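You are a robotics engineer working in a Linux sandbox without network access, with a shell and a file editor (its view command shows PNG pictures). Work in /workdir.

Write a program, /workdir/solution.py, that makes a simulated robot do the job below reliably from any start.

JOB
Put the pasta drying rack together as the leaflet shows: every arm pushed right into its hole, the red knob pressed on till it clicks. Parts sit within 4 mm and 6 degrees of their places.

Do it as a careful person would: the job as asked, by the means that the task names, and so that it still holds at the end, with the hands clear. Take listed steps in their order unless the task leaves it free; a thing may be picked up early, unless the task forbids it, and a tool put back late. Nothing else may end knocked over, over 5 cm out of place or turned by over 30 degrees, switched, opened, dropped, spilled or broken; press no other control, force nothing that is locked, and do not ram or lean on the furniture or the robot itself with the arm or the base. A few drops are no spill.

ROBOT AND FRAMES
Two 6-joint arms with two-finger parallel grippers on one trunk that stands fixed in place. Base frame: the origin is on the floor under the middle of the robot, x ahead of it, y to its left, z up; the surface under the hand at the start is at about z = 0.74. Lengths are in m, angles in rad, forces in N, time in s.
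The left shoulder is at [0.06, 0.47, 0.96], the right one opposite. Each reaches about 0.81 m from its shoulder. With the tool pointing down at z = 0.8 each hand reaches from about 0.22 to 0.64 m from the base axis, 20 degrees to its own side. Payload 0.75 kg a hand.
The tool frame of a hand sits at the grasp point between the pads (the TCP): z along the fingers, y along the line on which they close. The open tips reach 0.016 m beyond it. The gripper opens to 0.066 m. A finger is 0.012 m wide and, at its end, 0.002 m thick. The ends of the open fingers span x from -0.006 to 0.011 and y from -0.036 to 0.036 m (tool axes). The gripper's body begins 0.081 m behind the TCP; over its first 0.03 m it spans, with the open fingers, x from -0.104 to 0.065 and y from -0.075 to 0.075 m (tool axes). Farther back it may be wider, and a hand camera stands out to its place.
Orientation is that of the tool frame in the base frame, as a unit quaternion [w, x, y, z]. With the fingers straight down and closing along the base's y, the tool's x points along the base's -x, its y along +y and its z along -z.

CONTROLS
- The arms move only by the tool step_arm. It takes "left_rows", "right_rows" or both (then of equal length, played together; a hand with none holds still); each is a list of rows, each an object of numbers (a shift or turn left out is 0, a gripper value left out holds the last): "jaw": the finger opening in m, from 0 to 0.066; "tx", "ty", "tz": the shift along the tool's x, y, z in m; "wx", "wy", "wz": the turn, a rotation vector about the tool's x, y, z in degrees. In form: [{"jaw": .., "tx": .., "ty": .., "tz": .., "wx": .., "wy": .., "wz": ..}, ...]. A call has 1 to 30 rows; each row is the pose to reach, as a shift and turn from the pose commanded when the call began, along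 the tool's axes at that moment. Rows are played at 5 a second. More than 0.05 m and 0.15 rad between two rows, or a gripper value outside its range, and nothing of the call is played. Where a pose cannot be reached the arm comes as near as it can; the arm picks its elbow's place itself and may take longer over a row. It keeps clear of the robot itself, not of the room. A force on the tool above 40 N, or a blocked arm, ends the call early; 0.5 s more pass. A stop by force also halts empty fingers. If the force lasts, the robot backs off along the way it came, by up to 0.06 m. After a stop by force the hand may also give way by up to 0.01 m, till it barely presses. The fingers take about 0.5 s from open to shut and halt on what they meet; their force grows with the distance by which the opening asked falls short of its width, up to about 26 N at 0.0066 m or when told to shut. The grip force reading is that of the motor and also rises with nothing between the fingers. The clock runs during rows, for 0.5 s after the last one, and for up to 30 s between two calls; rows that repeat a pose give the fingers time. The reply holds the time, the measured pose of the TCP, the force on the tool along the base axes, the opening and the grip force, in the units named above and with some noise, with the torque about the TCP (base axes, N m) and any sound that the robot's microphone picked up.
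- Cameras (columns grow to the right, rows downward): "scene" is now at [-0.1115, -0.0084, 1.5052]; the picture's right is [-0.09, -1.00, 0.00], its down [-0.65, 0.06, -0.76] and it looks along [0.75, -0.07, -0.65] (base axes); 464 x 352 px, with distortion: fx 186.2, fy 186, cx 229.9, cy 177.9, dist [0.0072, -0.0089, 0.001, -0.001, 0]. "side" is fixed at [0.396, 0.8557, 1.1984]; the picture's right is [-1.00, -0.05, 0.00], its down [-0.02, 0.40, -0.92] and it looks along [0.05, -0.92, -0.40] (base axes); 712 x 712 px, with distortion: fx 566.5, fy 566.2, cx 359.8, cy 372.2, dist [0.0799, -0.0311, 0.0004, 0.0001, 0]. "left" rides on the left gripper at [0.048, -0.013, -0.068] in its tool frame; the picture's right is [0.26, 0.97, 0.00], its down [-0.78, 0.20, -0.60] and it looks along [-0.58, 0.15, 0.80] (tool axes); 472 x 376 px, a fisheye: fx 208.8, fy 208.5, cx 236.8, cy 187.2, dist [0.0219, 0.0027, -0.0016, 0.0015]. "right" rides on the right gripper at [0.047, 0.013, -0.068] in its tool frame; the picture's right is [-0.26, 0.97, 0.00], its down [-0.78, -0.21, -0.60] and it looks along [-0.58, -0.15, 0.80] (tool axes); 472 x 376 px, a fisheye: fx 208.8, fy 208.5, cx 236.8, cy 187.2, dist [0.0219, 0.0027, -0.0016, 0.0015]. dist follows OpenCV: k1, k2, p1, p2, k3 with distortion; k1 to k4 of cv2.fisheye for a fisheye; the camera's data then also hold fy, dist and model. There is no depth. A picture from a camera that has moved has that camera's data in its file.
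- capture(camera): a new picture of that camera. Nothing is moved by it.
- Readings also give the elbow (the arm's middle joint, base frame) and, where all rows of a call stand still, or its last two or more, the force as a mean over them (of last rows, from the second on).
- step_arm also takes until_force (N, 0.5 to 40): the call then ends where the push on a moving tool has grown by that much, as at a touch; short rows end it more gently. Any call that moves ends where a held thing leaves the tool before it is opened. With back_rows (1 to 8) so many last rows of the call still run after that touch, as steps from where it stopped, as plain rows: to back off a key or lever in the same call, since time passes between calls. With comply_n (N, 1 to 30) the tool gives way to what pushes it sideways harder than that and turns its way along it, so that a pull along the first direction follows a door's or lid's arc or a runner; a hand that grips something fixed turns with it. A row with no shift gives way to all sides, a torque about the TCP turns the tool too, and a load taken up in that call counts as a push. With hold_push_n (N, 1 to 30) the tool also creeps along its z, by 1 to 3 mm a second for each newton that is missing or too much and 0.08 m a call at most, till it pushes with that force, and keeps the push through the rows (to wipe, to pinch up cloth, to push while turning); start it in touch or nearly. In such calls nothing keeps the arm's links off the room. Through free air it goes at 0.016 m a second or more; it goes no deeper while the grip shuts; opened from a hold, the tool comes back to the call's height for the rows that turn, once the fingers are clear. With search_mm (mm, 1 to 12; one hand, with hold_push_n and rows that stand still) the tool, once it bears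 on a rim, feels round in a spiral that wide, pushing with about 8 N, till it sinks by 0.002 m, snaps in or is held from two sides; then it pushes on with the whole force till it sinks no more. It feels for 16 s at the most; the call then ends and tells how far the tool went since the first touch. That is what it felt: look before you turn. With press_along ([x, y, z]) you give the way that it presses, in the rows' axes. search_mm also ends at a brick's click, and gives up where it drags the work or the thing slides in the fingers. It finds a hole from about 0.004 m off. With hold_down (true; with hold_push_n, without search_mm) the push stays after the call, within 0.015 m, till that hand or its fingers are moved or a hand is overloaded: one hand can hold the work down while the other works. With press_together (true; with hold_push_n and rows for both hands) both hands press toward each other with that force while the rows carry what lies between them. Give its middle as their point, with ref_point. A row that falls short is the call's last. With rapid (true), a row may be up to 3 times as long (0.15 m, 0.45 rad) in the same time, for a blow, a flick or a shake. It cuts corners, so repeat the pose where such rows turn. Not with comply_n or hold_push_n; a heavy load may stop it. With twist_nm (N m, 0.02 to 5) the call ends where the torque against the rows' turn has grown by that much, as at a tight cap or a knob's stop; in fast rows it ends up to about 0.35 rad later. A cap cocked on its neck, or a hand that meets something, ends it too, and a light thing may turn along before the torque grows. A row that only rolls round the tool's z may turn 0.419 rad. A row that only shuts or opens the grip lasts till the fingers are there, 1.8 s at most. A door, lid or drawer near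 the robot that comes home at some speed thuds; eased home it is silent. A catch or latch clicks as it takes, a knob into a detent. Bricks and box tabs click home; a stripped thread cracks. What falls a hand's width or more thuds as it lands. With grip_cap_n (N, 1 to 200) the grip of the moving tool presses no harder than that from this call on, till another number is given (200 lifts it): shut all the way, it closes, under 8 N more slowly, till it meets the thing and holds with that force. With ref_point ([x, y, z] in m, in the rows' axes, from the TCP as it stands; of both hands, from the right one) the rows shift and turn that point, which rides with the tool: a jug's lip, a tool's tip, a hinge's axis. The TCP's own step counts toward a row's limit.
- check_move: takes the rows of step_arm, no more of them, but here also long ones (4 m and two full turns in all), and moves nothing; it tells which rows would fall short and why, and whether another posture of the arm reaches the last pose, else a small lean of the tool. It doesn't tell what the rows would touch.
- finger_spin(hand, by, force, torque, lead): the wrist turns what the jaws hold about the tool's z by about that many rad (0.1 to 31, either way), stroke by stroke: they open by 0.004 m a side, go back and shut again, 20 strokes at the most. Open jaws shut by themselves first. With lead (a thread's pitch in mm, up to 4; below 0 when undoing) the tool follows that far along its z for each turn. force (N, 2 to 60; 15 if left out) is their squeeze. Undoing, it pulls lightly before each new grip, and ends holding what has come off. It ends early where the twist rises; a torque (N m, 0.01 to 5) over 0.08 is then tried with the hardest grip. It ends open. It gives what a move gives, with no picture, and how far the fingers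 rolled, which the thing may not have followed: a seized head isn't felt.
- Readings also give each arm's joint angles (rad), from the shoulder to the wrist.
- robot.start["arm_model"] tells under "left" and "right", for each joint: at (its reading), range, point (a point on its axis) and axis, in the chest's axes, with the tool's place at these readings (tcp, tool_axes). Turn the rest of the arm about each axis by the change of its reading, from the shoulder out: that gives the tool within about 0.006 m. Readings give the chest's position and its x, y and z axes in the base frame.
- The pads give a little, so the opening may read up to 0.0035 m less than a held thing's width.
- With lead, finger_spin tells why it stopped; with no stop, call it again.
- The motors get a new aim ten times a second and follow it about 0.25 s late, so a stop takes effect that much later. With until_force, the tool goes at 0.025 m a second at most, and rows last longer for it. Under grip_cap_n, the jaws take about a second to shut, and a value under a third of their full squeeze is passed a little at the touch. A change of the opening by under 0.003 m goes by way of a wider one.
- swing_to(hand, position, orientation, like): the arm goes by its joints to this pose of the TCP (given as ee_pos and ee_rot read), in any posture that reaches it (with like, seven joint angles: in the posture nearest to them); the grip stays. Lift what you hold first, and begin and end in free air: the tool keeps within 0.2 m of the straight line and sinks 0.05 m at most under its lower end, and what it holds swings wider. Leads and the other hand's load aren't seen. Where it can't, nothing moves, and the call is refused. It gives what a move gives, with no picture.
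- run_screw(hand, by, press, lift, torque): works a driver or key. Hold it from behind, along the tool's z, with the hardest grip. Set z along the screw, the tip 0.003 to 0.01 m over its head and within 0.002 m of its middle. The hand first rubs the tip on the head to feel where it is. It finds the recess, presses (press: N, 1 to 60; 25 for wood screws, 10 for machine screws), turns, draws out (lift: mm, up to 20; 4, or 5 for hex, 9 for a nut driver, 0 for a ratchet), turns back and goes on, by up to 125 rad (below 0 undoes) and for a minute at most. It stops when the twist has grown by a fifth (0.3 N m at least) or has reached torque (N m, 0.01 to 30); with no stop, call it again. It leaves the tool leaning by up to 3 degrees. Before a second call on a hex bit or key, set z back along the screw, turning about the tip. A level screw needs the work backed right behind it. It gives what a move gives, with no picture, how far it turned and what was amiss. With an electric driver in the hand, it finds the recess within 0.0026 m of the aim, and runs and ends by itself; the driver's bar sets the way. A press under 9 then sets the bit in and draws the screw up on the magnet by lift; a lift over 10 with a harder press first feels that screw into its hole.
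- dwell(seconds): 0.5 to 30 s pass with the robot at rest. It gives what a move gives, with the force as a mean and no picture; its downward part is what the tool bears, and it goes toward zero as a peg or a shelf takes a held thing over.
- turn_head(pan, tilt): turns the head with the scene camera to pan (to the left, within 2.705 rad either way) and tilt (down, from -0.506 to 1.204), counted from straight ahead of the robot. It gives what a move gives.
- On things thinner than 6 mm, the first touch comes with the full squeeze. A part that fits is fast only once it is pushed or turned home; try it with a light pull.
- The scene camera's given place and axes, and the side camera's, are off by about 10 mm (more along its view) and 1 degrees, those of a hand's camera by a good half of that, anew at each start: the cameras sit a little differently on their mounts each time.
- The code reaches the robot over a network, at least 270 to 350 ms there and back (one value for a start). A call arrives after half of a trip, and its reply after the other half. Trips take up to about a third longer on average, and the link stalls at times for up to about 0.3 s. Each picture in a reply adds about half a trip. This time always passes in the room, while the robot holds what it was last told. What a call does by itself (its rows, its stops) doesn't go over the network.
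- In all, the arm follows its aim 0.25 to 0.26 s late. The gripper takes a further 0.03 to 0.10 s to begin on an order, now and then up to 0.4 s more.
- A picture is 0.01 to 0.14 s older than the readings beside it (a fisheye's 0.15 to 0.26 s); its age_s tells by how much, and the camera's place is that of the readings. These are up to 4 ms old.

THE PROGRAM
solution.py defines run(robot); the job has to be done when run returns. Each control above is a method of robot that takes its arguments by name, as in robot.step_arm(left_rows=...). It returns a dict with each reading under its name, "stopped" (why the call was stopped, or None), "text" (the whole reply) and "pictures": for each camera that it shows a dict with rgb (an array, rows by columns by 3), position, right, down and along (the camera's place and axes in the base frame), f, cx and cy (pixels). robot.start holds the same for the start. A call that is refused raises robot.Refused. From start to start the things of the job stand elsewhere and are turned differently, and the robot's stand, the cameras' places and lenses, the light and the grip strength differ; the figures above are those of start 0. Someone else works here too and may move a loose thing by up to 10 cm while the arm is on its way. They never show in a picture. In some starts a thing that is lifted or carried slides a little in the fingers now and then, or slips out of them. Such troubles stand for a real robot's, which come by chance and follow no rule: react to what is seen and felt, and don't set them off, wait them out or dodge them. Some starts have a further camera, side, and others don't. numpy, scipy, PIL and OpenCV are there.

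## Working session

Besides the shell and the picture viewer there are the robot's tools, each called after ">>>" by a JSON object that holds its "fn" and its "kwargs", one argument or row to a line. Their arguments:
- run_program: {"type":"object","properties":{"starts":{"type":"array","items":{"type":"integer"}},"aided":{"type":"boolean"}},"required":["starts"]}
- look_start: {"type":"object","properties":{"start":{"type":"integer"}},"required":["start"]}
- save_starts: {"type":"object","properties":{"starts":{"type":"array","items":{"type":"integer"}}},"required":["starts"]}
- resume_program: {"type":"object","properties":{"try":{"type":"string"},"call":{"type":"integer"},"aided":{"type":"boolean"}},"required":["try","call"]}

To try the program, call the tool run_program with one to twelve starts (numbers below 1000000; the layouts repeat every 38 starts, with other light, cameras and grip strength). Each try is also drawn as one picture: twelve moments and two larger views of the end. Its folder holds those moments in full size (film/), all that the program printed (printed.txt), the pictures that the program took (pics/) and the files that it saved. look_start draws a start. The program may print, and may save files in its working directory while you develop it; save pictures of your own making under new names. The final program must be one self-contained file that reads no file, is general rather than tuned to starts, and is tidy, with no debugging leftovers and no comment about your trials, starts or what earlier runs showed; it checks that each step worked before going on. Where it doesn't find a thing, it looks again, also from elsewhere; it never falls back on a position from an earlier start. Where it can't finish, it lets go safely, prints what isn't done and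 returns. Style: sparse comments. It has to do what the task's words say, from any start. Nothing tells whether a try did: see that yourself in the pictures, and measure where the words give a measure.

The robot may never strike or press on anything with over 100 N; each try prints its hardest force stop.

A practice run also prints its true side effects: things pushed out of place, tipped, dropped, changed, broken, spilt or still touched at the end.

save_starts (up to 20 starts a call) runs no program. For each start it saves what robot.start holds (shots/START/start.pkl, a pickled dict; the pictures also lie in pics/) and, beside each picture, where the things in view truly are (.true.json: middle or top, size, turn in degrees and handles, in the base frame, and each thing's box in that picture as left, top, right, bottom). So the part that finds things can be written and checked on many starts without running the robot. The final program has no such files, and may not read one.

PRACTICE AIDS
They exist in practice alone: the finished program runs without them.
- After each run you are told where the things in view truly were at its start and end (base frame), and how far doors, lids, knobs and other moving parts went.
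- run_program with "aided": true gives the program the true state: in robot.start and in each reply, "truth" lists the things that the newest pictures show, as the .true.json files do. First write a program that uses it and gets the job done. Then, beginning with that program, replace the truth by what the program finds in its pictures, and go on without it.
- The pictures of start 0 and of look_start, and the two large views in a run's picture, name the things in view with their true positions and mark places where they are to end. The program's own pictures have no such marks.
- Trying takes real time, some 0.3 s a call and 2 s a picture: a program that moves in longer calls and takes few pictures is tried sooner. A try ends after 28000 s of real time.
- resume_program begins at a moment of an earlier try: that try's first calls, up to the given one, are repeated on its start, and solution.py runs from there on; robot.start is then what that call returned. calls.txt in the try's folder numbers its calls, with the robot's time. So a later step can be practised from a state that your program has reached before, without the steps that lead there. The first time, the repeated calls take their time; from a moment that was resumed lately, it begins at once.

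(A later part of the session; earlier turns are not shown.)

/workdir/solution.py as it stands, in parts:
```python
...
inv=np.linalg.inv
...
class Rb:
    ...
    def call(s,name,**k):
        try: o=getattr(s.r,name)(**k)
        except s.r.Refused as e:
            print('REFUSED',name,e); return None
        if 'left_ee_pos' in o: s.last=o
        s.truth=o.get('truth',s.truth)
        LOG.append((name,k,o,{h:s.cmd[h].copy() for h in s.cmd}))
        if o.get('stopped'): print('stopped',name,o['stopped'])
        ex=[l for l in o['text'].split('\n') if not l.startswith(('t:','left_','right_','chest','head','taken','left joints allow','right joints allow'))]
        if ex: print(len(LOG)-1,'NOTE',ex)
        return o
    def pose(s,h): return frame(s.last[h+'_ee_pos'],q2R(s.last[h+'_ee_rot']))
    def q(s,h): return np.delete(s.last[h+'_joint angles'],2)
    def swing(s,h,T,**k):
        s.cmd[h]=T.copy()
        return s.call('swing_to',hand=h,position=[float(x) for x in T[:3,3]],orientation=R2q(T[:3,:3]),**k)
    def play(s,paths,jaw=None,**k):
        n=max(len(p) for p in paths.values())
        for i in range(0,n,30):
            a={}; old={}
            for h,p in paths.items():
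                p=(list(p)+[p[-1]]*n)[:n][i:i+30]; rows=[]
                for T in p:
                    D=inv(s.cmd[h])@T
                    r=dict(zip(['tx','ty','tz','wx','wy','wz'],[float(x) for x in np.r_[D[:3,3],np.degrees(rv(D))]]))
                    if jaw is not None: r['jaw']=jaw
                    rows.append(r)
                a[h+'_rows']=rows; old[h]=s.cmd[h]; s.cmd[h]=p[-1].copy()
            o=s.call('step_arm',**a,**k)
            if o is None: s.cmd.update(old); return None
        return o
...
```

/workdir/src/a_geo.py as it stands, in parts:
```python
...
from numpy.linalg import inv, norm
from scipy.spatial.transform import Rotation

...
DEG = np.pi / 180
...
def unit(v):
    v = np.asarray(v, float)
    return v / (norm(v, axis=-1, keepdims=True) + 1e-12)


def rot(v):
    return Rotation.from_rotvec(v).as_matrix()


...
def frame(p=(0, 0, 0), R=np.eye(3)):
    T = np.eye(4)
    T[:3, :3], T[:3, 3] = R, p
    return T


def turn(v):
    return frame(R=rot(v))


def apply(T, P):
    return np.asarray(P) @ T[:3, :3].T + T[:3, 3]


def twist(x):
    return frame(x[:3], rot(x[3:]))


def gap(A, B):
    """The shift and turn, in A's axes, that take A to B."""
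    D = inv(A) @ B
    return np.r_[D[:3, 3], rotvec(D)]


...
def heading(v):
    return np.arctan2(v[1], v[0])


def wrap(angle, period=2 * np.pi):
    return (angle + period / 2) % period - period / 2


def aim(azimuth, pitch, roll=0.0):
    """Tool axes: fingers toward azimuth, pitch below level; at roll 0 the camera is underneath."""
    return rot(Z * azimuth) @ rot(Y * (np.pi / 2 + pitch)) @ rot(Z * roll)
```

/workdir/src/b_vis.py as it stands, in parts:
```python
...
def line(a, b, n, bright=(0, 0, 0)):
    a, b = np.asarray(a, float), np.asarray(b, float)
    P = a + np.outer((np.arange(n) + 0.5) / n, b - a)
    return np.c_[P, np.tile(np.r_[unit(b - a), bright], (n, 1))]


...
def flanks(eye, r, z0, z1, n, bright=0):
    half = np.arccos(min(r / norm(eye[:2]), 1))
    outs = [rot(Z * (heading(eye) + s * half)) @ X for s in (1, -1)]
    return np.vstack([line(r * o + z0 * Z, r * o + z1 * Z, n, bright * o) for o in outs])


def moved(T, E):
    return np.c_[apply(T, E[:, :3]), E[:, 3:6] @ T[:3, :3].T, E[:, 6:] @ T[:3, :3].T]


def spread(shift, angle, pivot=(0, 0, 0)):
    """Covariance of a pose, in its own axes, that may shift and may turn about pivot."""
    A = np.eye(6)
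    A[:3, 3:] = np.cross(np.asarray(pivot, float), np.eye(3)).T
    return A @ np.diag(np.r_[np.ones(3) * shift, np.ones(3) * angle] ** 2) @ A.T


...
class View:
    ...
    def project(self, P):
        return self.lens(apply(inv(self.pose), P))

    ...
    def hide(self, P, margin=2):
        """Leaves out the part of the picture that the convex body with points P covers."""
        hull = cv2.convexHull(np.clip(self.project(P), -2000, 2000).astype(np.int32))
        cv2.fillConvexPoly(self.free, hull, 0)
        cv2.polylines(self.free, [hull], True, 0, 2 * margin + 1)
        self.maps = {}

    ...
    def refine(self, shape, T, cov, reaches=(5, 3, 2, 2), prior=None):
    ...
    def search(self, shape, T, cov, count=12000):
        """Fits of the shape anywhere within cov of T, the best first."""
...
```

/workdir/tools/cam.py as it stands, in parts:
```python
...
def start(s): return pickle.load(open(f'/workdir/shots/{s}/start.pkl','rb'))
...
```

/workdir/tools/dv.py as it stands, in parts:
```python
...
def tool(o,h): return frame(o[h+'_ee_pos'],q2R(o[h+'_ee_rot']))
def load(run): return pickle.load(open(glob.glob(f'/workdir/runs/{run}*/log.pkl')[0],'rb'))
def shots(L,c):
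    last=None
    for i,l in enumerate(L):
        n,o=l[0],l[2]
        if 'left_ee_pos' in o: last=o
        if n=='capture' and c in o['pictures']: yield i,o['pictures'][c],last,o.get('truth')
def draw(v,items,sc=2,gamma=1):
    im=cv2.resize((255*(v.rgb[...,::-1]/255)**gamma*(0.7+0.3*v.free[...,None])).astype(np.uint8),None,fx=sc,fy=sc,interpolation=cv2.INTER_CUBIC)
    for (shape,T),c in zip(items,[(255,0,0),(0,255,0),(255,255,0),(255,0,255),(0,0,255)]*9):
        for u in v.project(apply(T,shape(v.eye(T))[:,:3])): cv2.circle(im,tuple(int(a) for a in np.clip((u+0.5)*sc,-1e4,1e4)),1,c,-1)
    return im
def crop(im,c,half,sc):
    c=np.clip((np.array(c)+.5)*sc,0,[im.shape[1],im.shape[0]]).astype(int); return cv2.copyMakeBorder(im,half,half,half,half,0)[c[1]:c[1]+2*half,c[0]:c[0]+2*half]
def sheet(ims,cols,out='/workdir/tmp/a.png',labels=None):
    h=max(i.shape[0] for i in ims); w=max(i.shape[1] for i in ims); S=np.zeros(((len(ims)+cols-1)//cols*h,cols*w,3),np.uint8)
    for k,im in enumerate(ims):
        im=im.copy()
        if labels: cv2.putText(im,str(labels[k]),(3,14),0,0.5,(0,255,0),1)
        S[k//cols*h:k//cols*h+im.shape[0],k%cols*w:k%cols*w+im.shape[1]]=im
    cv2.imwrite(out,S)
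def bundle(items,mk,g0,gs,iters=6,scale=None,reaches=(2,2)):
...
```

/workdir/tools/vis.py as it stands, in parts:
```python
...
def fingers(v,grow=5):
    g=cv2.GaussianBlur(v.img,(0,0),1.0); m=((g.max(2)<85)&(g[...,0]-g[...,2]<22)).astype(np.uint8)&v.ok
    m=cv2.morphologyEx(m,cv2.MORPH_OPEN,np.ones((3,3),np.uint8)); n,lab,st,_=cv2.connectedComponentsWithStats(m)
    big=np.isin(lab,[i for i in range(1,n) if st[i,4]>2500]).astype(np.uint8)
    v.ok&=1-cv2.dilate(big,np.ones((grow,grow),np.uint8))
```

>>> {"fn": "run_program", "kwargs": {
  "starts": [2],
  "aided": true
}}

```text
start 2: the program ran to its end; ended at 60 s after 41 calls; force stops 0; side effects: none; picture: runs/012_start2/film.png
truly, at the start (base frame, m): rack foot middle [0.388, 0.034, 0.753], turned -103.0 degrees; rack post middle [0.661, 0.045, 0.862], turned 81.0 degrees; drying arm middle [0.315, 0.308, 0.77], turned -86.0 degrees; drying arm middle [0.343, -0.256, 0.77], turned -87.0 degrees; drying arm middle [0.363, 0.312, 0.77], turned -86.0 degrees; drying arm middle [0.391, -0.254, 0.77], turned -87.0 degrees; drying arm middle [0.411, 0.315, 0.77], turned -86.0 degrees; drying arm middle [0.439, -0.251, 0.77], turned -87.0 degrees; drying arm middle [0.459, 0.319, 0.77], turned -86.0 degrees; drying arm middle [0.487, -0.249, 0.77], turned -87.0 degrees; top knob middle [0.658, -0.237, 0.761], turned 89.0 degrees; drying board middle [0.441, 0.318, 0.756], turned -86.0 degrees; drying board middle [0.467, -0.25, 0.754], turned -87.0 degrees
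truly, at the end (base frame, m): rack foot middle [0.388, 0.034, 0.753], turned -103.0 degrees; rack post middle [0.661, 0.045, 0.862], turned 81.0 degrees; drying arm middle [0.315, 0.308, 0.77], turned -86.0 degrees; drying arm middle [0.343, -0.256, 0.77], turned -87.0 degrees; drying arm middle [0.363, 0.312, 0.77], turned -86.0 degrees; drying arm middle [0.391, -0.254, 0.77], turned -87.0 degrees; drying arm middle [0.411, 0.315, 0.77], turned -86.0 degrees; drying arm middle [0.439, -0.251, 0.77], turned -87.0 degrees; drying arm middle [0.459, 0.319, 0.77], turned -86.0 degrees; drying arm middle [0.487, -0.249, 0.77], turned -87.0 degrees; top knob middle [0.658, -0.237, 0.761], turned 89.0 degrees; drying board middle [0.467, -0.25, 0.754], turned -87.0 degrees; drying board middle [0.441, 0.318, 0.756], turned -86.0 degrees
[ 0.223  -1.153   1.1457] [ 0.1805  0.9545 -0.2375]
swing 2.700000000000003 [ 0.3    0.106  1.714  0.492  0.609 -0.499]
rows 6.599999999999994 [ 0.398  0.11   1.709 -0.499 -0.588  1.497] [  3.8   1.  -12.2   0.9   1.5   0.6]
swing 4.0 [ 0.304  0.11   1.707  1.496  0.291 -2.505]
rows 6.600000000000001 [ 0.398  0.112  1.705 -0.984 -0.295  2.484] [ 2.6  1.8 -8.5  0.4  0.7  0.6]
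```

>>> {"fn": "run_program", "kwargs": {
  "starts": [0],
  "aided": true
}}

```text
start 0: the program ran to its end; ended at 57 s after 41 calls; force stops 0; side effects: none; picture: runs/013_start0/film.png
truly, at the start (base frame, m): rack foot middle [0.412, 0.001, 0.753], turned 110.0 degrees; rack post middle [0.695, 0.236, 0.862], turned -60.0 degrees; drying arm middle [0.393, 0.295, 0.77], turned -99.0 degrees; drying arm middle [0.424, -0.346, 0.77], turned -64.0 degrees; drying arm middle [0.441, 0.288, 0.77], turned -99.0 degrees; drying arm middle [0.467, -0.325, 0.77], turned -64.0 degrees; drying arm middle [0.488, 0.28, 0.77], turned -99.0 degrees; drying arm middle [0.51, -0.304, 0.77], turned -64.0 degrees; drying arm middle [0.535, 0.273, 0.77], turned -99.0 degrees; drying arm middle [0.553, -0.283, 0.77], turned -64.0 degrees; top knob middle [0.615, -0.248, 0.773], turned 112.0 degrees; drying board middle [0.518, 0.276, 0.756], turned -99.0 degrees; drying board middle [0.535, -0.291, 0.754], turned -64.0 degrees
truly, at the end (base frame, m): rack foot middle [0.412, 0.001, 0.753], turned 110.0 degrees; rack post middle [0.695, 0.236, 0.862], turned -60.0 degrees; drying arm middle [0.393, 0.295, 0.77], turned -99.0 degrees; drying arm middle [0.424, -0.346, 0.77], turned -64.0 degrees; drying arm middle [0.441, 0.288, 0.77], turned -99.0 degrees; drying arm middle [0.467, -0.325, 0.77], turned -64.0 degrees; drying arm middle [0.488, 0.28, 0.77], turned -99.0 degrees; drying arm middle [0.51, -0.304, 0.77], turned -64.0 degrees; drying arm middle [0.535, 0.273, 0.77], turned -99.0 degrees; drying arm middle [0.553, -0.283, 0.77], turned -64.0 degrees; top knob middle [0.615, -0.248, 0.773], turned 112.0 degrees; drying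 board middle [0.518, 0.276, 0.756], turned -99.0 degrees; drying board middle [0.535, -0.291, 0.754], turned -64.0 degrees
[0.396  0.8557 1.1984] [ 0.0493 -0.915  -0.4004]
swing 2.6000000000000014 [ 0.304  0.105  1.714  0.485  0.609 -0.492]
rows 6.600000000000001 [ 0.396  0.11   1.709 -0.508 -0.588  1.506] [  3.8   1.6 -11.7   0.8   1.5   0.3]
swing 3.8999999999999986 [ 0.302  0.11   1.707  1.506  0.297 -2.506]
rows 6.600000000000001 [ 0.393  0.11   1.703 -1.    -0.297  2.501] [ 3.3  3.5 -8.2  0.3  0.9  0.6]
```

```bash
cd /workdir; cat > tmp/g3.py <<'E'
exec(open('/workdir/tools/dv.py').read())
L=load('013'); ims=[]
for i,p,o,t in shots(L,'side'):
    v=View(p); T=tool(o,'left'); sc=2.4
    im=draw(v,[],sc,0.6)
    pr=lambda P:tuple(int(a) for a in (v.project(apply(T,P))+.5)*sc)
    for z in np.arange(0,-0.26,-0.05):
        cv2.line(im,pr([-.1,0,z]),pr([.1,0,z]),(0,0,255),1); cv2.line(im,pr([0,-.1,z]),pr([0,.1,z]),(0,255,0),1)
        for a in (-.1,-.05,.05,.1): cv2.circle(im,pr([a,0,z]),3,(0,0,255) if a>0 else (255,0,255),-1); cv2.circle(im,pr([0,a,z]),3,(0,255,0),-1)
    ims.append(crop(im,v.project(apply(T,[0,0,-.11])),370,sc))
sheet(ims[:2]+ims[3:5],2)
E
python3 tmp/g3.py
```

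```text
(no output)
```

View /workdir/tmp/a.png

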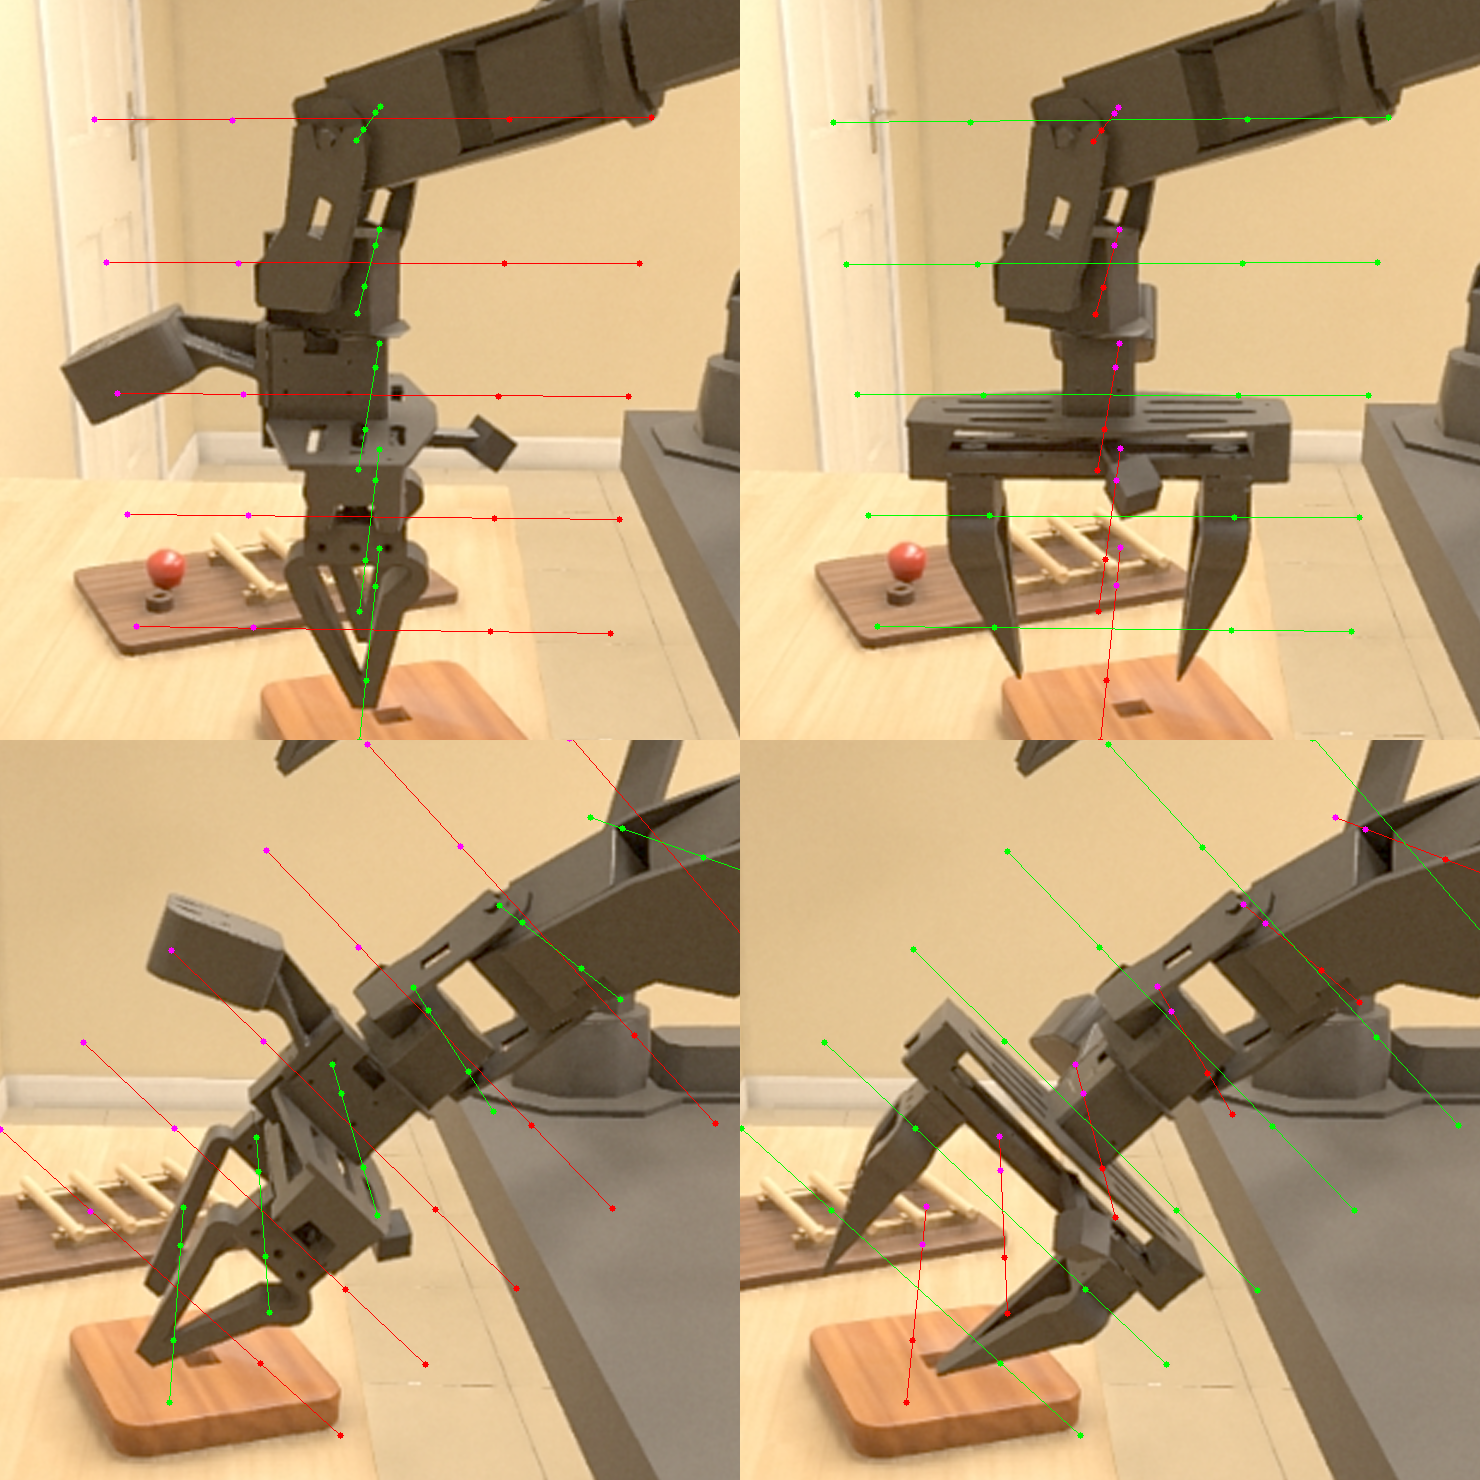

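```bash
cd /workdir; cat > tmp/g4.py <<'E'
exec(open('/workdir/tools/dv.py').read())
def mk(g,arg):
    w,side=arg
    hx,thn,thf,oxn,oxf,ix,dy,x0,tn=g
    def shape(eye):
        E=[]
        for s in (1,-1):
            near=s==side; th,ox=(thn,oxn) if near else (thf,oxf)
            m=np.array([1,s,1]); y=w/2+dy; z=0.016
            a,b,c=np.array([x0+hx,y+(tn if near else 0),z]),np.array([x0-hx,y,z]),np.array([x0+hx,y+th,z])
            E+=[line((a-X*.001)*m,(b+X*.001)*m,10,Z),line((b+[-ix*.05,0,-.0015])*m,(b+[-ix,0,-0.03])*m,14,-X),line((c+[ox*.05,.009*.05,-.0015])*m,(c+[ox,.009,-0.03])*m,14,X)]
        return np.vstack(E)
    return shape
g0=np.array([5.3,-1.3,-1.3,7.5,7.5,5.2,0,3,0])/1000; items=[]
for s in range(40):
    d=cam.start(s)
    for h in ('left','right'):
        arg=(0.066,-1 if h=='left' else 1)
        v=View(d['pictures'][h]); T=tool(d,h); cov=spread(0.006,0.008,v.eye(T))
        f=v.search(mk(g0,arg),T,cov,3000)[0]; items.append([v,f.pose,cov,T,arg]); v.maps={}
g=bundle(items,mk,g0,[.002,.002,.002,.005,.005,.005,1e-5,.003,1e-5],8,reaches=(3,2))
G=np.array([gap(I[3]@frame(I[0].eye(I[3])),I[1]@frame(I[0].eye(I[3]))) for I in items])
print(G[0::2].mean(0),G[1::2].mean(0),G.std(0))
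for run in ('012','013'):
  for h in ('left','right'):
    for i,p,o,t in shots(load(run),h):
        v=View(p); T=tool(o,h); arg=(o[h+'_width'],-1 if h=='left' else 1)
        if arg[0]<0.005: continue
        f=v.search(mk(g,arg),T,spread(0.006,0.008,v.eye(T)),3000)[0]; print(run,h,arg[0],'%.2f'%f.share,gap(T,f.pose)*1000)
E
python3 tmp/g4.py
```

```text
0 share 0.873 [ 5.2  -0.94 -0.32  7.37  7.38  5.34 -0.    3.69 -0.  ]
1 share 0.884 [ 5.18 -0.89 -0.12  7.33  7.33  5.39 -0.    3.7  -0.  ]
2 share 0.885 [ 5.18 -0.89 -0.09  7.32  7.32  5.41 -0.    3.71 -0.  ]
3 share 0.885 [ 5.18 -0.89 -0.08  7.32  7.32  5.42 -0.    3.71 -0.  ]
4 share 0.885 [ 5.18 -0.89 -0.09  7.32  7.32  5.42 -0.    3.71 -0.  ]
5 share 0.885 [ 5.18 -0.89 -0.09  7.32  7.32  5.43 -0.    3.71 -0.  ]
6 share 0.886 [ 5.17 -0.89 -0.08  7.32  7.32  5.43 -0.    3.71 -0.  ]
7 share 0.885 [ 5.17 -0.89 -0.08  7.32  7.32  5.43 -0.    3.71 -0.  ]
sd [0.02 0.12 0.17 0.02 0.02 0.03 0.   0.27 0.  ]
[ 0.     -0.0008  0.0016 -0.0084 -0.0007  0.0037] [ 0.0001  0.0009  0.0024  0.0106  0.0011 -0.0044] [0.0044 0.0036 0.0057 0.0108 0.0054 0.0065]
012 left 0.0659 0.86 [-9.2536  3.6514  0.2396 -9.573  -9.1127  3.4677]
012 left 0.04 0.63 [-8.699   3.5851  0.0579 -9.9801 -4.0058  6.7824]
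012 left 0.012 0.33 [-3.1363  1.4176 -9.8064  0.1507 -3.7944 -1.6889]
012 right 0.0659 0.93 [ 0.263   6.742   6.0967  3.139   0.2773 -6.2415]
012 right 0.04 0.74 [ 0.5018  6.7373  6.1303  7.1577 -1.0654 -9.552 ]
012 right 0.012 0.53 [  6.5412   8.3278  -7.6369   1.2886 -10.289   -1.    ]
013 left 0.066 0.89 [  1.7016   0.9111  -6.0218 -14.2492   0.6131   4.7461]
013 left 0.0401 0.77 [  2.1597   1.0628  -5.8601 -16.5724  -4.4682  16.5722]
013 left 0.012 0.47 [  4.1342   0.0985 -11.078    0.0001  -3.169   -1.194 ]
013 right 0.066 0.91 [ -6.3177  -2.1506   2.7417  17.8518  -3.8335 -10.7616]
013 right 0.0401 0.68 [ -5.853   -2.1489   2.5699  21.0153  -4.8426 -17.0187]
013 right 0.012 0.38 [-1.8116 -0.7937 -5.9715 -2.2196 -4.1908  1.763 ]
```

```bash
cd /workdir; cat > src/c_shapes.py <<'E'
# ---------------------------------------------------------------- the parts
# Frames: foot at the socket's mouth, post at the tenon's end, knob at the peg's end (all z up);
# a dowel (one of the rack's arms) at its middle with z along it; a board at the middle of its top.

TABLE = 0.74
FOOT_HALF, FOOT_HEIGHT, SOCKET_HALF = 0.08, 0.026, 0.0126
POST_R, POST_LENGTH, TENON_HALF, TENON_LENGTH = 0.02, 0.245, 0.011, 0.02
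HOLE_SLOPE, HOLE_DEPTH = 30 * DEG, 0.025
DOWEL_R, DOWEL_HALF = 0.006, 0.075
PAD = np.array([0.0037, 0, 0.002])
QUARTERS = [turn(Z * k * np.pi / 2) for k in range(4)]


def hole(i):
    """Frame of the i-th hole's mouth on the post, z pointing into the hole."""
    return turn(Z * 135 * DEG * i) @ frame([POST_R, 0, 0.1031 + 0.01668 * i], aim(np.pi, HOLE_SLOPE))


def hole_rim(bore=0.0066, flare=0.2, start=0.0035, n=16):
    t = np.arange(n) * 2 * np.pi / n
    out, depth, H = np.c_[np.cos(t), np.sin(t), 0 * t], np.zeros(n), hole(0)
    for _ in range(10):
        P = out * (bore + flare * np.maximum(start - depth, 0))[:, None] + np.outer(depth, Z)
        depth += norm(apply(H, P)[:, :2], axis=1) - POST_R
    return np.c_[P, unit(np.roll(P, -1, 0) - np.roll(P, 1, 0)), out]


HOLES = [hole(i) for i in range(8)]
RIMS = [moved(H, hole_rim()) for H in HOLES]


def fingers_shape(width):
    E = []
    for side in ([1, 1, 1], [1, -1, 1]):
        tip = np.array([PAD[0], width / 2, 0.016])
        for a, b, bright in (([-4.2, 0, 0], [4.2, 0, 0], Z), ([-5.5, 0, -1.5], [-10.6, 0, -30], -X),
                             ([5.6, 0, -1.5], [12.5, 8.5, -30], X)):
            E.append(line((tip + np.array(a) / 1000) * side, (tip + np.array(b) / 1000) * side, 12, bright))
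    return lambda eye: np.vstack(E)


def finger_hulls(width):
    P = np.array([[-5.3, 0, 16], [5.3, 0, 16], [-5.3, 2, 16], [5.3, 2, 16], [-20, 0, -65], [22, 14, -37],
                  [24, 28, -40], [-24, 28, -40], [20, 10, -70], [20, 28, -70]]) / 1000 + [PAD[0], width / 2, 0]
    P = np.array([a + (b - a) * t for a in P for b in P for t in (0, 0.25, 0.5)])
    return P, P * [1, -1, 1]


def outline(half_x, half_y, r):
    E = []
    for k, Q in enumerate(QUARTERS):
        a, b = (half_y, half_x) if k % 2 else (half_x, half_y)
        E += [moved(Q, line([a, r - b, 0], [a, b - r, 0], 10, X)),
              moved(Q @ frame([a - r, b - r, 0]), arc(r, 0, np.pi / 4, np.pi / 4, 4, 1))]
    return np.vstack(E)


def slab(eye, E, height):
    facing = (unit(eye - E[:, :3]) * E[:, 6:]).sum(1)
    low, crease = E[facing > 0.1], E[facing > 0.3]
    low[:, 2] -= height
    crease[:, 6:] *= -1
    return np.vstack([E[facing < -0.05], low, crease])


FOOT_OUTLINE = outline(FOOT_HALF, FOOT_HALF, 0.0203)
SOCKET = np.vstack([moved(Q, line([SOCKET_HALF, -0.01, 0], [SOCKET_HALF, 0.01, 0], 6, X)) for Q in QUARTERS])


def foot_shape(eye):
    E = slab(eye, FOOT_OUTLINE, FOOT_HEIGHT - 0.002)
    return np.vstack([E, SOCKET[unit(eye - SOCKET[:, :3])[:, 2] * 0.4 < np.abs((unit(eye) * SOCKET[:, 6:]).sum(1))]])


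def plain_post_shape(eye):
    near = heading(eye)
    E = [flanks(eye, POST_R, TENON_LENGTH + 0.004, POST_LENGTH - 0.003, 30), arc(POST_R, TENON_LENGTH, near, 1.2, 12)]
    if eye[2] > POST_LENGTH + 0.01:
        E += [arc(POST_R - 0.0005, POST_LENGTH, near + np.pi, 1.2, 12), arc(0.005, POST_LENGTH, 0, np.pi, 8, 1)]
    else:
        E.append(arc(POST_R, POST_LENGTH - 0.0005, near, 1.2, 12))
    return np.vstack(E)


def post_shape(eye, first_open=0, tenon=True):
    E = [plain_post_shape(eye)]
    for rim in RIMS[first_open:]:
        facing = (unit(eye - rim[:, :3])[:, :2] * rim[:, :2]).sum(1) / POST_R
        if facing.mean() > 0.3:
            E.append(rim[facing > 0.15])
    for Q in QUARTERS if tenon else ():
        e, h = Q[:3, :3].T @ eye, TENON_HALF
        seen = TENON_LENGTH - 0.002 - max(e[2] - TENON_LENGTH, 0) * 0.009 / (norm(e[:2]) - POST_R)
        if e[0] > 0.03 and seen > 0:
            E.append(moved(Q, line([h, -0.009, 0], [h, 0.009, 0], 6)))
        if (e[0] > h) != (e[1] > h) and seen > 0:
            E.append(moved(Q, line([h, h, 0.002], [h, h, 0.002 + seen], 5)))
    return np.vstack(E)


def dowel_shape(eye, bright=0, start=-DOWEL_HALF):
    E = [flanks(eye, DOWEL_R, start + 0.003, DOWEL_HALF - 0.003, 24, bright)]
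    for end in (1, -1) if start == -DOWEL_HALF else (1,):
        side = heading(eye) + (np.pi if eye[2] * end > DOWEL_HALF else 0)
        rim = arc(DOWEL_R - 0.0006, end * (DOWEL_HALF - 0.0003), side, 0.9, 6)
        rim[:, 8] = end * bright
        E.append(rim)
    return np.vstack(E)


E
cat > src/d_arm.py <<'E'
# ---------------------------------------------------------------- arm geometry and path planning

SHOULDER = np.array([0.06, -0.47, 0.96])
UPPER, FORE, HAND, BEND = 0.30594, 0.3, 0.2, 0.1974
LOW = np.array([-3.054, -1.815, 0.035, -3.054, -1.833, -3.054])
HIGH = np.array([3.054, 1.2217, 3.107, 3.054, 2.199, 3.054])

# Bodies are sets of balls: x, y, z, radius.
FINGER = np.array([[3, 2, 11, 6], [3, 4, 0, 9], [3, 7, -13, 13], [-7, 11, -28, 13], [14, 11, -28, 13],
                   [-10, 15, -42, 15], [18, 15, -42, 15], [3, 18, -62, 22]]) / 1000
PALM = np.array([[x, y, -85, 20] for x in (-11, 17) for y in (-60, -30, 0, 30, 60)]
                + [[56, 13, -80, 14], [-4, 0, -110, 32], [0, 0, -145, 37], [0, 0, -175, 35], [0, 0, -200, 35],
                   [-80, 0, -112, 30], [-45, 0, -120, 20]]) / 1000
NOTHING = np.zeros((0, 4))


def rod(a, b, r):
    n = int(norm(np.subtract(b, a)) / max(1.2 * r, 0.015)) + 2
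    return np.c_[np.linspace(a, b, n), np.full(n, r)]


def placed(T, balls):
    return np.c_[apply(T, balls[:, :3]), balls[:, 3]]


def spin(axis, angles):
    return rot(np.outer(angles, axis))


class Chain:
    """Kinematics of one arm, for many postures at once; the left arm mirrors the right."""

    def __init__(self, side):
        self.flip = np.array([1, -1.0 if side == "left" else 1, 1])
        self.shoulder = SHOULDER * self.flip

    def links(self, q):
        q = np.atleast_2d(q)
        base = spin(Z, q[:, 0])
        elbow = SHOULDER + (base @ spin(Y, q[:, 1] + BEND))[..., 2] * UPPER
        fore = base @ spin(Y, q[:, 1] + q[:, 2])
        wrist = elbow + fore[..., 2] * FORE
        R = fore @ spin(Z, q[:, 3]) @ spin(Y, q[:, 4]) @ spin(Z, q[:, 5])
        T = np.tile(np.eye(4), (len(q), 1, 1))
        T[:, :3, :3], T[:, :3, 3] = R * np.outer(self.flip, self.flip), (wrist + R[..., 2] * HAND) * self.flip
        return elbow * self.flip, wrist * self.flip, T

    def forward(self, q):
        T = self.links(q)[2]
        return T if np.ndim(q) == 2 else T[0]

    def inverse(self, T):
        """Both wrist solutions for each pose, and their margin to the limits (below 0: out of reach)."""
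        T = np.reshape(T, (-1, 4, 4))
        R = T[:, :3, :3] * np.outer(self.flip, self.flip)
        w = T[:, :3, 3] * self.flip - R[..., 2] * HAND - SHOULDER
        reach = norm(w, axis=1)
        d = np.clip(reach, 0.05, UPPER + FORE - 1e-6)
        yaw, lean = np.arctan2(w[:, 1], w[:, 0]), np.arctan2(norm(w[:, :2], axis=1), w[:, 2])
        upper = lean - np.arccos((UPPER ** 2 + d * d - FORE ** 2) / (2 * UPPER * d))
        fore = lean + np.arccos((FORE ** 2 + d * d - UPPER ** 2) / (2 * FORE * d))
        W = (spin(Z, yaw) @ spin(Y, fore)).transpose(0, 2, 1) @ R
        q = np.stack([np.c_[yaw, upper - BEND, fore - upper + BEND, np.arctan2(s * W[:, 1, 2], s * W[:, 0, 2]),
                            s * np.arccos(np.clip(W[:, 2, 2], -1, 1)), np.arctan2(s * W[:, 2, 1], -s * W[:, 2, 0])]
                      for s in (1, -1)], 1)
        margin = np.minimum(np.minimum(q - LOW, HIGH - q).min(2), 6 * (UPPER + FORE - reach)[:, None])
        return q, margin

    def trace(self, poses, q):
        """The postures that lead on from q through the poses; None if the arm can't follow."""
        path = []
        for options, margin in zip(*self.inverse(np.array(poses))):
            k = np.abs(options - q).max(1).argmin()
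            if margin[k] < 0 or np.abs(options[k] - q).max() > 1.7:
                return None
            q = options[k]
            path.append(q)
        return np.array(path)

    def body(self, q, width, load=NOTHING):
        """Balls of fingers, load, palm and arm, in that order, for each posture."""
        elbow, wrist, T = self.links(q)
        finger = FINGER + [0, width / 2, 0, 0]
        hand = np.vstack([finger, finger * [1, -1, 1, 1], load, PALM * np.r_[self.flip, 1]])
        centres = hand[:, :3] @ T[:, :3, :3].transpose(0, 2, 1) + T[:, None, :3, 3]
        arm = [wrist + (elbow - wrist) * t for t in np.linspace(0.13, 1, 7)] + [(elbow + self.shoulder) / 2]
        radii = np.r_[hand[:, 3], [0.036] * 6, 0.05, 0.05]
        centres = np.concatenate([centres, np.stack(arm, 1)], 1)
        return np.concatenate([centres, np.broadcast_to(radii[:, None], centres.shape[:2] + (1,))], 2)


def spacing(bodies, balls):
    """For each ball of each body, the room to the nearest of the other balls."""
    if not len(balls):
        return np.ones(bodies.shape[:2])
    P, O = np.float32(bodies[..., :3].reshape(-1, 3)), np.float32(balls[:, :3])
    near = [(np.sqrt(np.maximum((p * p).sum(1)[:, None] - 2 * p @ O.T + (O * O).sum(1), 0)) - np.float32(balls[:, 3])).min(1)
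            for p in np.array_split(P, len(P) // 4000 + 1)]
    return np.concatenate(near).reshape(bodies.shape[:2]) - bodies[..., 3]


def steps(a, b, size=0.06):
    n = int(np.abs((b - a) * [1, 1, 1, 0.55, 0.55, 0.45]).max() / size) + 1
    return a + np.outer(np.arange(1, n + 1) / n, b - a)


def find_path(chain, start, goal, room):
    """Via postures from start to goal that keep clear of everything; room rates postures."""
    rng = np.random.default_rng(1)
    ends = room(np.array([start, goal]))
    nodes = [start, goal]
    for q in (start, goal):
        T = chain.forward(q)
        for up, back in ((0.06, 0), (0, 0.06), (0.06, 0.06), (0.15, 0.03), (0.1, 0.12), (0.25, 0.1)):
            lifted = chain.trace([frame(Z * up * t) @ T @ frame(-Z * back * t) for t in (0.3, 0.6, 1)], q)
            nodes += [] if lifted is None else [lifted[-1]]
    mixes = start + np.outer(rng.random(60), goal - start) + rng.normal([0, -0.35, 0, 0, 0, 0], 0.3, (60, 6))
    mixes = np.clip(mixes, LOW + 0.1, HIGH - 0.1)
    nodes = np.vstack([nodes, mixes[room(mixes) > 0.05][:16]])
    cost = norm((nodes[:, None] - nodes) * [1, 1, 1, 0.3, 0.4, 0.2], axis=2) + 0.05
    checked = set()
    while True:
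        total, before = dijkstra(np.where(np.isfinite(cost), cost, 0), indices=0, return_predecessors=True)
        if not np.isfinite(total[1]):
            return None
        route = [1]
        while route[0]:
            route.insert(0, before[route[0]])
        fresh = [edge for edge in zip(route, route[1:]) if edge not in checked]
        if not fresh:
            return nodes[route]
        for a, b in fresh:
            path = steps(nodes[a], nodes[b], 0.025)
            free, tips = room(path), chain.forward(path)[:, :3, 3]
            away = norm(tips[:, None] - chain.forward(nodes[:2])[:, :3, 3], axis=2)
            needed = np.minimum((ends - 0.004 + 0.1 * away).min(1), 0.015)
            wanted = np.minimum((ends + 0.4 * away).min(1), 0.05)
            cost[a, b] += np.inf if (free < needed).any() else 12 * np.maximum(wanted - free, 0).sum()
            checked.add((a, b))


E
cat > src/e_rig.py <<'E'
# ---------------------------------------------------------------- driving the robot

OPEN = 0.066


class Trouble(Exception):
    """A step didn't work."""


def friction_band(chain, q):
    """How far each joint rests from its command after a move up, and after a move down."""
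    elbow, wrist, T = chain.links(q)
    way = unit(wrist - chain.shoulder - np.outer(wrist[:, 2] - chain.shoulder[2], Z))
    e, w, t = (((p - chain.shoulder) * way).sum(1) for p in (elbow, wrist, T[:, :3, 3]))
    a, b = (e + w + t)[:, None] / 3, ((w + t) / 2 - e)[:, None]
    up = np.array([-1.5, 0, -11, -4, 0.3, -0.8]) + a * [0, 13, 0, 0, 0, 0] + b * [0, 0, 38, 0, 0, 0]
    down = np.array([0.6, 3.6, 3, -1.4, 4.2, 0.2]) + a * [0, 77, 0, 0, 0, 0] + b * [0, 0, 32, 0, 0, 0]
    return up / 1000, down / 1000


def straight(A, B, step=0.01):
    x = gap(A, B)
    n = int(max(norm(x[:3]) / step, norm(x[3:]) / (5 * step))) + 1
    return [A @ twist(x * (k + 1) / n) for k in range(n)]


class Arm(Chain):
    def __init__(self, rig, side):
        super().__init__(side)
        self.rig, self.side = rig, side
        self.command, self.bias = self.pose, np.zeros(6)
        self.camera_fix = np.eye(4)
        self.mount = inv(self.pose) @ View(rig.robot.start["pictures"][side]).pose
        self.load = NOTHING

    def reading(self, name):
        return self.rig.state[f"{self.side}_{name}"]

    @property
    def pose(self):
        return frame(self.reading("ee_pos"), Rotation.from_quat(np.roll(self.reading("ee_rot"), -1)).as_matrix())

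    @property
    def q(self):
        return np.delete(self.reading("joint angles"), 2)

    @property
    def width(self):
        return self.reading("width")

    def balls(self):
        return self.body(self.q, self.width, self.load)[0]

    def play(self, poses, jaw=None, **options):
        rows = []
        for T in poses:
            rows += straight(rows[-1] if rows else self.command, T, 0.028)
        for k in range(0, len(rows), 30):
            shifts = [gap(self.command, T) * np.repeat([1, 1 / DEG], 3) for T in rows[k:k + 30]]
            shifts = [dict(zip(("tx", "ty", "tz", "wx", "wy", "wz"), x.tolist())) for x in shifts]
            shifts = shifts if jaw is None else [dict(x, jaw=jaw) for x in shifts]
            reply = self.rig.call("step_arm", **{self.side + "_rows": shifts}, **options)
            self.command = rows[k:k + 30][-1]
            if reply["stopped"]:
                self.resync()
                raise Trouble(f"the {self.side} arm was stopped: {reply['stopped']}")

    def resync(self):
        up, down = friction_band(self, self.q)
        q = self.q - (up + down)[0] / 2 - self.bias
        T = self.forward(q)
        self.rig.call("swing_to", hand=self.side, position=T[:3, 3].tolist(), like=np.insert(q, 2, 0).tolist(),
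                      orientation=np.roll(Rotation.from_matrix(T[:3, :3]).as_quat(), 1).tolist())
        self.command = T

    def follow(self, path, jaw=None, free=True, **options):
        """Goes through the postures, leading each joint by its friction; in free air it learns the sag."""
        start = self.trace([self.pose], self.q)
        way = np.clip(np.diff(path, axis=0, prepend=self.q[None] if start is None else start) / 0.001, -1, 1)
        up, down = friction_band(self, path)
        self.play(self.forward(path - (up + down) / 2 - way * (up - down) / 2 - self.bias), jaw, **options)
        end = self.trace([self.pose], self.q)
        if free and end is not None:
            self.bias = np.clip(self.bias + 0.6 * np.clip(end[0] - path[-1], -0.02, 0.02), -0.04, 0.04)

    def slide(self, *poses, step=0.01, **options):
        """Straight from where the hand is through the poses."""
        line_up = [self.pose]
        for T in poses:
            line_up += straight(line_up[-1], T, step)
        path = self.trace(line_up[1:], self.q)
        if path is None:
            raise Trouble(f"the {self.side} arm can't reach")
        self.follow(path, **options)

    def settle(self, T, tolerance=0.001, tries=4):
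        for _ in range(tries):
            x = gap(self.pose, T)
            if norm(x[:3]) < tolerance and norm(x[3:]) < 15 * tolerance:
                break
            self.slide(T)

    def travel(self, goal, jaw=None, ignore=()):
        width = max(self.width, jaw or 0)
        route = find_path(self, self.q, goal, lambda q: self.rig.room(self, q, width, self.load, ignore))
        if route is None:
            raise Trouble(f"no clear way for the {self.side} arm")
        self.follow(np.vstack([steps(a, b) for a, b in zip(route, route[1:])]), jaw)

    def grip(self, jaw):
        self.play([self.command] * 2, jaw)

    def look(self):
        view = View(self.rig.picture(self.side))
        view.pose = view.pose @ self.camera_fix
        view.tool = view.pose @ inv(self.mount)
        for hull in finger_hulls(self.width):
            view.hide(apply(view.tool, hull))
        return view

    def calibrate(self):
        """Finds how the camera truly sits on the hand from the outline of the open fingers."""
        view = View(self.rig.picture(self.side))
        fit = view.search(fingers_shape(self.width), self.pose, spread(0.006, 0.008, self.mount[:3, 3]), 4000)[0]
        if fit.share < 0.65:
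            return False
        mount = inv(fit.pose) @ view.pose
        self.camera_fix, self.mount = inv(self.mount) @ mount, mount
        return True


class Rig:
    def __init__(self, robot):
        self.robot, self.state = robot, robot.start
        self.left, self.right = Arm(self, "left"), Arm(self, "right")
        self.bodies = {}

    def call(self, name, **arguments):
        try:
            reply = getattr(self.robot, name)(**arguments)
        except self.robot.Refused as refusal:
            raise Trouble(f"{name} was refused: {refusal}")
        if "left_ee_pos" in reply:
            self.state = reply
        return reply

    def picture(self, camera):
        return self.call("capture", camera=camera)["pictures"][camera]

    def other(self, arm):
        return self.left if arm is self.right else self.right

    def room(self, arm, q, width, load=NOTHING, ignore=()):
        """How clear the arm is of the table, the things and the other arm in each posture."""
        bodies = arm.body(q, width, load)
        things = [balls for name, balls in self.bodies.items() if name not in ignore]
        things += [] if "arm" in ignore else [self.other(arm).balls()]
        x, z, r = bodies[..., 0], bodies[..., 2], bodies[..., 3]
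        room = np.minimum(spacing(bodies, np.vstack(things + [NOTHING])), z - r - TABLE)
        trunk = np.maximum(x - 0.17, z - 0.92) - r
        return np.minimum(room, trunk).min(1)


E
sed -i 's/^from scipy.spatial.transform import Rotation/from scipy.sparse.csgraph import dijkstra\nfrom scipy.spatial.transform import Rotation/' src/a_geo.py
cat > exp/dev.py <<'E'
import pickle,time,traceback
np.set_printoptions(precision=4, suppress=True, linewidth=160)
LOG=[]; NOTES=[]
class Logged:
    def __init__(s,r):
        s._r=r; s.start=r.start; s.Refused=r.Refused; LOG.append(('start',{},r.start)); s.truth=r.start.get('truth')
    def __getattr__(s,n):
        f=getattr(s._r,n)
        def g(**k):
            o=f(**k); LOG.append((n,k,o)); s.truth=o.get('truth',s.truth)
            ex=[l for l in o['text'].split('\n') if not l.startswith(('t:','left_','right_','chest','head','taken','left joints allow','right joints allow','every row'))]
            if ex: print(len(LOG)-1,'NOTE',ex)
            return o
        return g
    def thing(s,n): return [t for t in s.truth if t['name']==n]
def run(robot):
    try: main(Logged(robot))
    except Exception: traceback.print_exc(file=__import__('sys').stdout)
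    finally: pickle.dump(LOG,open('log.pkl','wb')); pickle.dump(NOTES,open('notes.pkl','wb'))
def note(tag,**k): NOTES.append(dict(k,tag=tag,call=len(LOG)-1))
def mm(x): return (np.asarray(x)*np.repeat([1000,1/DEG],3)[:len(x)]).round(1)
def post_truth(r):
    t=r.thing('rack post')[0]; return frame(np.array(t['centre'])-Z*POST_LENGTH/2,rot(Z*t['yaw']*DEG))
def foot_truth(r):
    t=r.thing('rack foot')[0]; return frame(np.array(t['centre'])+Z*FOOT_HEIGHT/2,rot(Z*t['yaw']*DEG))
def goto(arm,T,**k):
    q,m=arm.inverse(T); q,m=q[0],m[0]; c=np.abs(q-arm.q).sum(1)+100*(m<0.02)
    if c.min()>100: raise Trouble('no ik %s %s'%(q,m))
    arm.travel(q[c.argmin()],**k)
E
cat > exp/e10.py <<'E'
def main(r):
    g=Rig(r); L,R=g.left,g.right
    P=post_truth(r); F=foot_truth(r)
    g.bodies['post']=placed(P,rod(Z*.02,Z*.23,.021))
    goto(R,frame([0.33,-0.3,1.1],aim(0,55*DEG))); goto(L,frame([0.33,0.33,1.13],aim(0,55*DEG)))
    print(L.calibrate(),R.calibrate(),L.mount[:3,3],R.mount[:3,3])
    turnby=wrap(heading(F[:3,0])-heading(P[:3,0]),np.pi/2); az=-42*DEG-turnby/2
    G=frame(P[:3,3]+Z*0.2,aim(az,55*DEG))@frame(-PAD); inhand=inv(G)@P
    goto(L,G@frame([0,0,-0.07]))
    for back in (0.04,0.0):
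        v=L.look(); f=v.search(post_shape,P,spread(0.008,0.04,v.eye(P)))[0]; note('post',T=f.pose,cam=v.pose); print('post',f.share,mm(gap(P,f.pose))); P=f.pose
        G=P@inv(inhand); L.slide(G@frame([0,0,-back])); print(mm(gap(L.pose,G@frame([0,0,-back]))))
    L.settle(G,0.0015); L.grip(0.045); L.grip(0.0); print('width',L.width)
    del g.bodies['post']
    L.slide(frame(Z*0.07)@L.pose)
    goto(R,frame(F[:3,3]+[-0.045,-0.07,0.06],aim(57*DEG,58*DEG)))
    v=R.look(); f=v.search(foot_shape,F,spread(0.008,0.04,v.eye(F)))[0]; note('foot',T=f.pose,cam=v.pose); print('foot',f.share,mm(gap(F,f.pose))); F0=F; F=f.pose
    k=int(np.round((heading(P[:3,0])+turnby-heading(F[:3,0]))/(np.pi/2)))%4; F=F@QUARTERS[k]; F0=F0@QUARTERS[k]
    goto(L,F0@frame(Z*0.03)@inv(inhand),ignore=('arm',))
    def see(guess,wide):
        v=R.look(); f=v.search(post_shape,guess,spread(0.008,0.04,Z*.1))[0] if wide else v.refine(post_shape,guess,spread(0.003,0.02,Z*.1),(6,4,3,2,2))
        note('post',T=f.pose,cam=v.pose); print(len(LOG)-1,'see %.2f'%f.share,mm(gap(F,f.pose)),'truth',mm(gap(F0,post_truth(r))),r.thing('rack post')[0]['tilt'],L.reading('wrist_force')); return f.pose
    S=see(L.pose@inhand,True)
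    def move(S,goal,**k):
        old=L.pose; L.slide(old@inhand@inv(S)@goal@inv(inhand),**k); return see(S@inv(inhand)@inv(old)@L.pose@inhand,False)
    for att in range(4):
        for i in range(8):
            S=move(S,F@frame(Z*0.003)); x=gap(F,S)
            if norm(x[:2])<0.0008 and norm(x[3:])<0.015: break
        S=move(S,F@frame(Z*-0.008),free=False,step=0.004)
        if gap(F,S)[2]<-0.002: break
    for z in (-0.02,-0.025,-0.03,-0.04):
        S=move(S,F@frame(Z*z),free=False,step=0.004)
    L.slide(L.pose,free=False); L.grip(OPEN); see(S,False)
    L.slide(L.pose@frame(-Z*0.06)); L.look()
E
cat src/[a-e]_*.py exp/dev.py exp/e10.py > solution.py; python3 -c "import solution"
```

```text
(no output)
```

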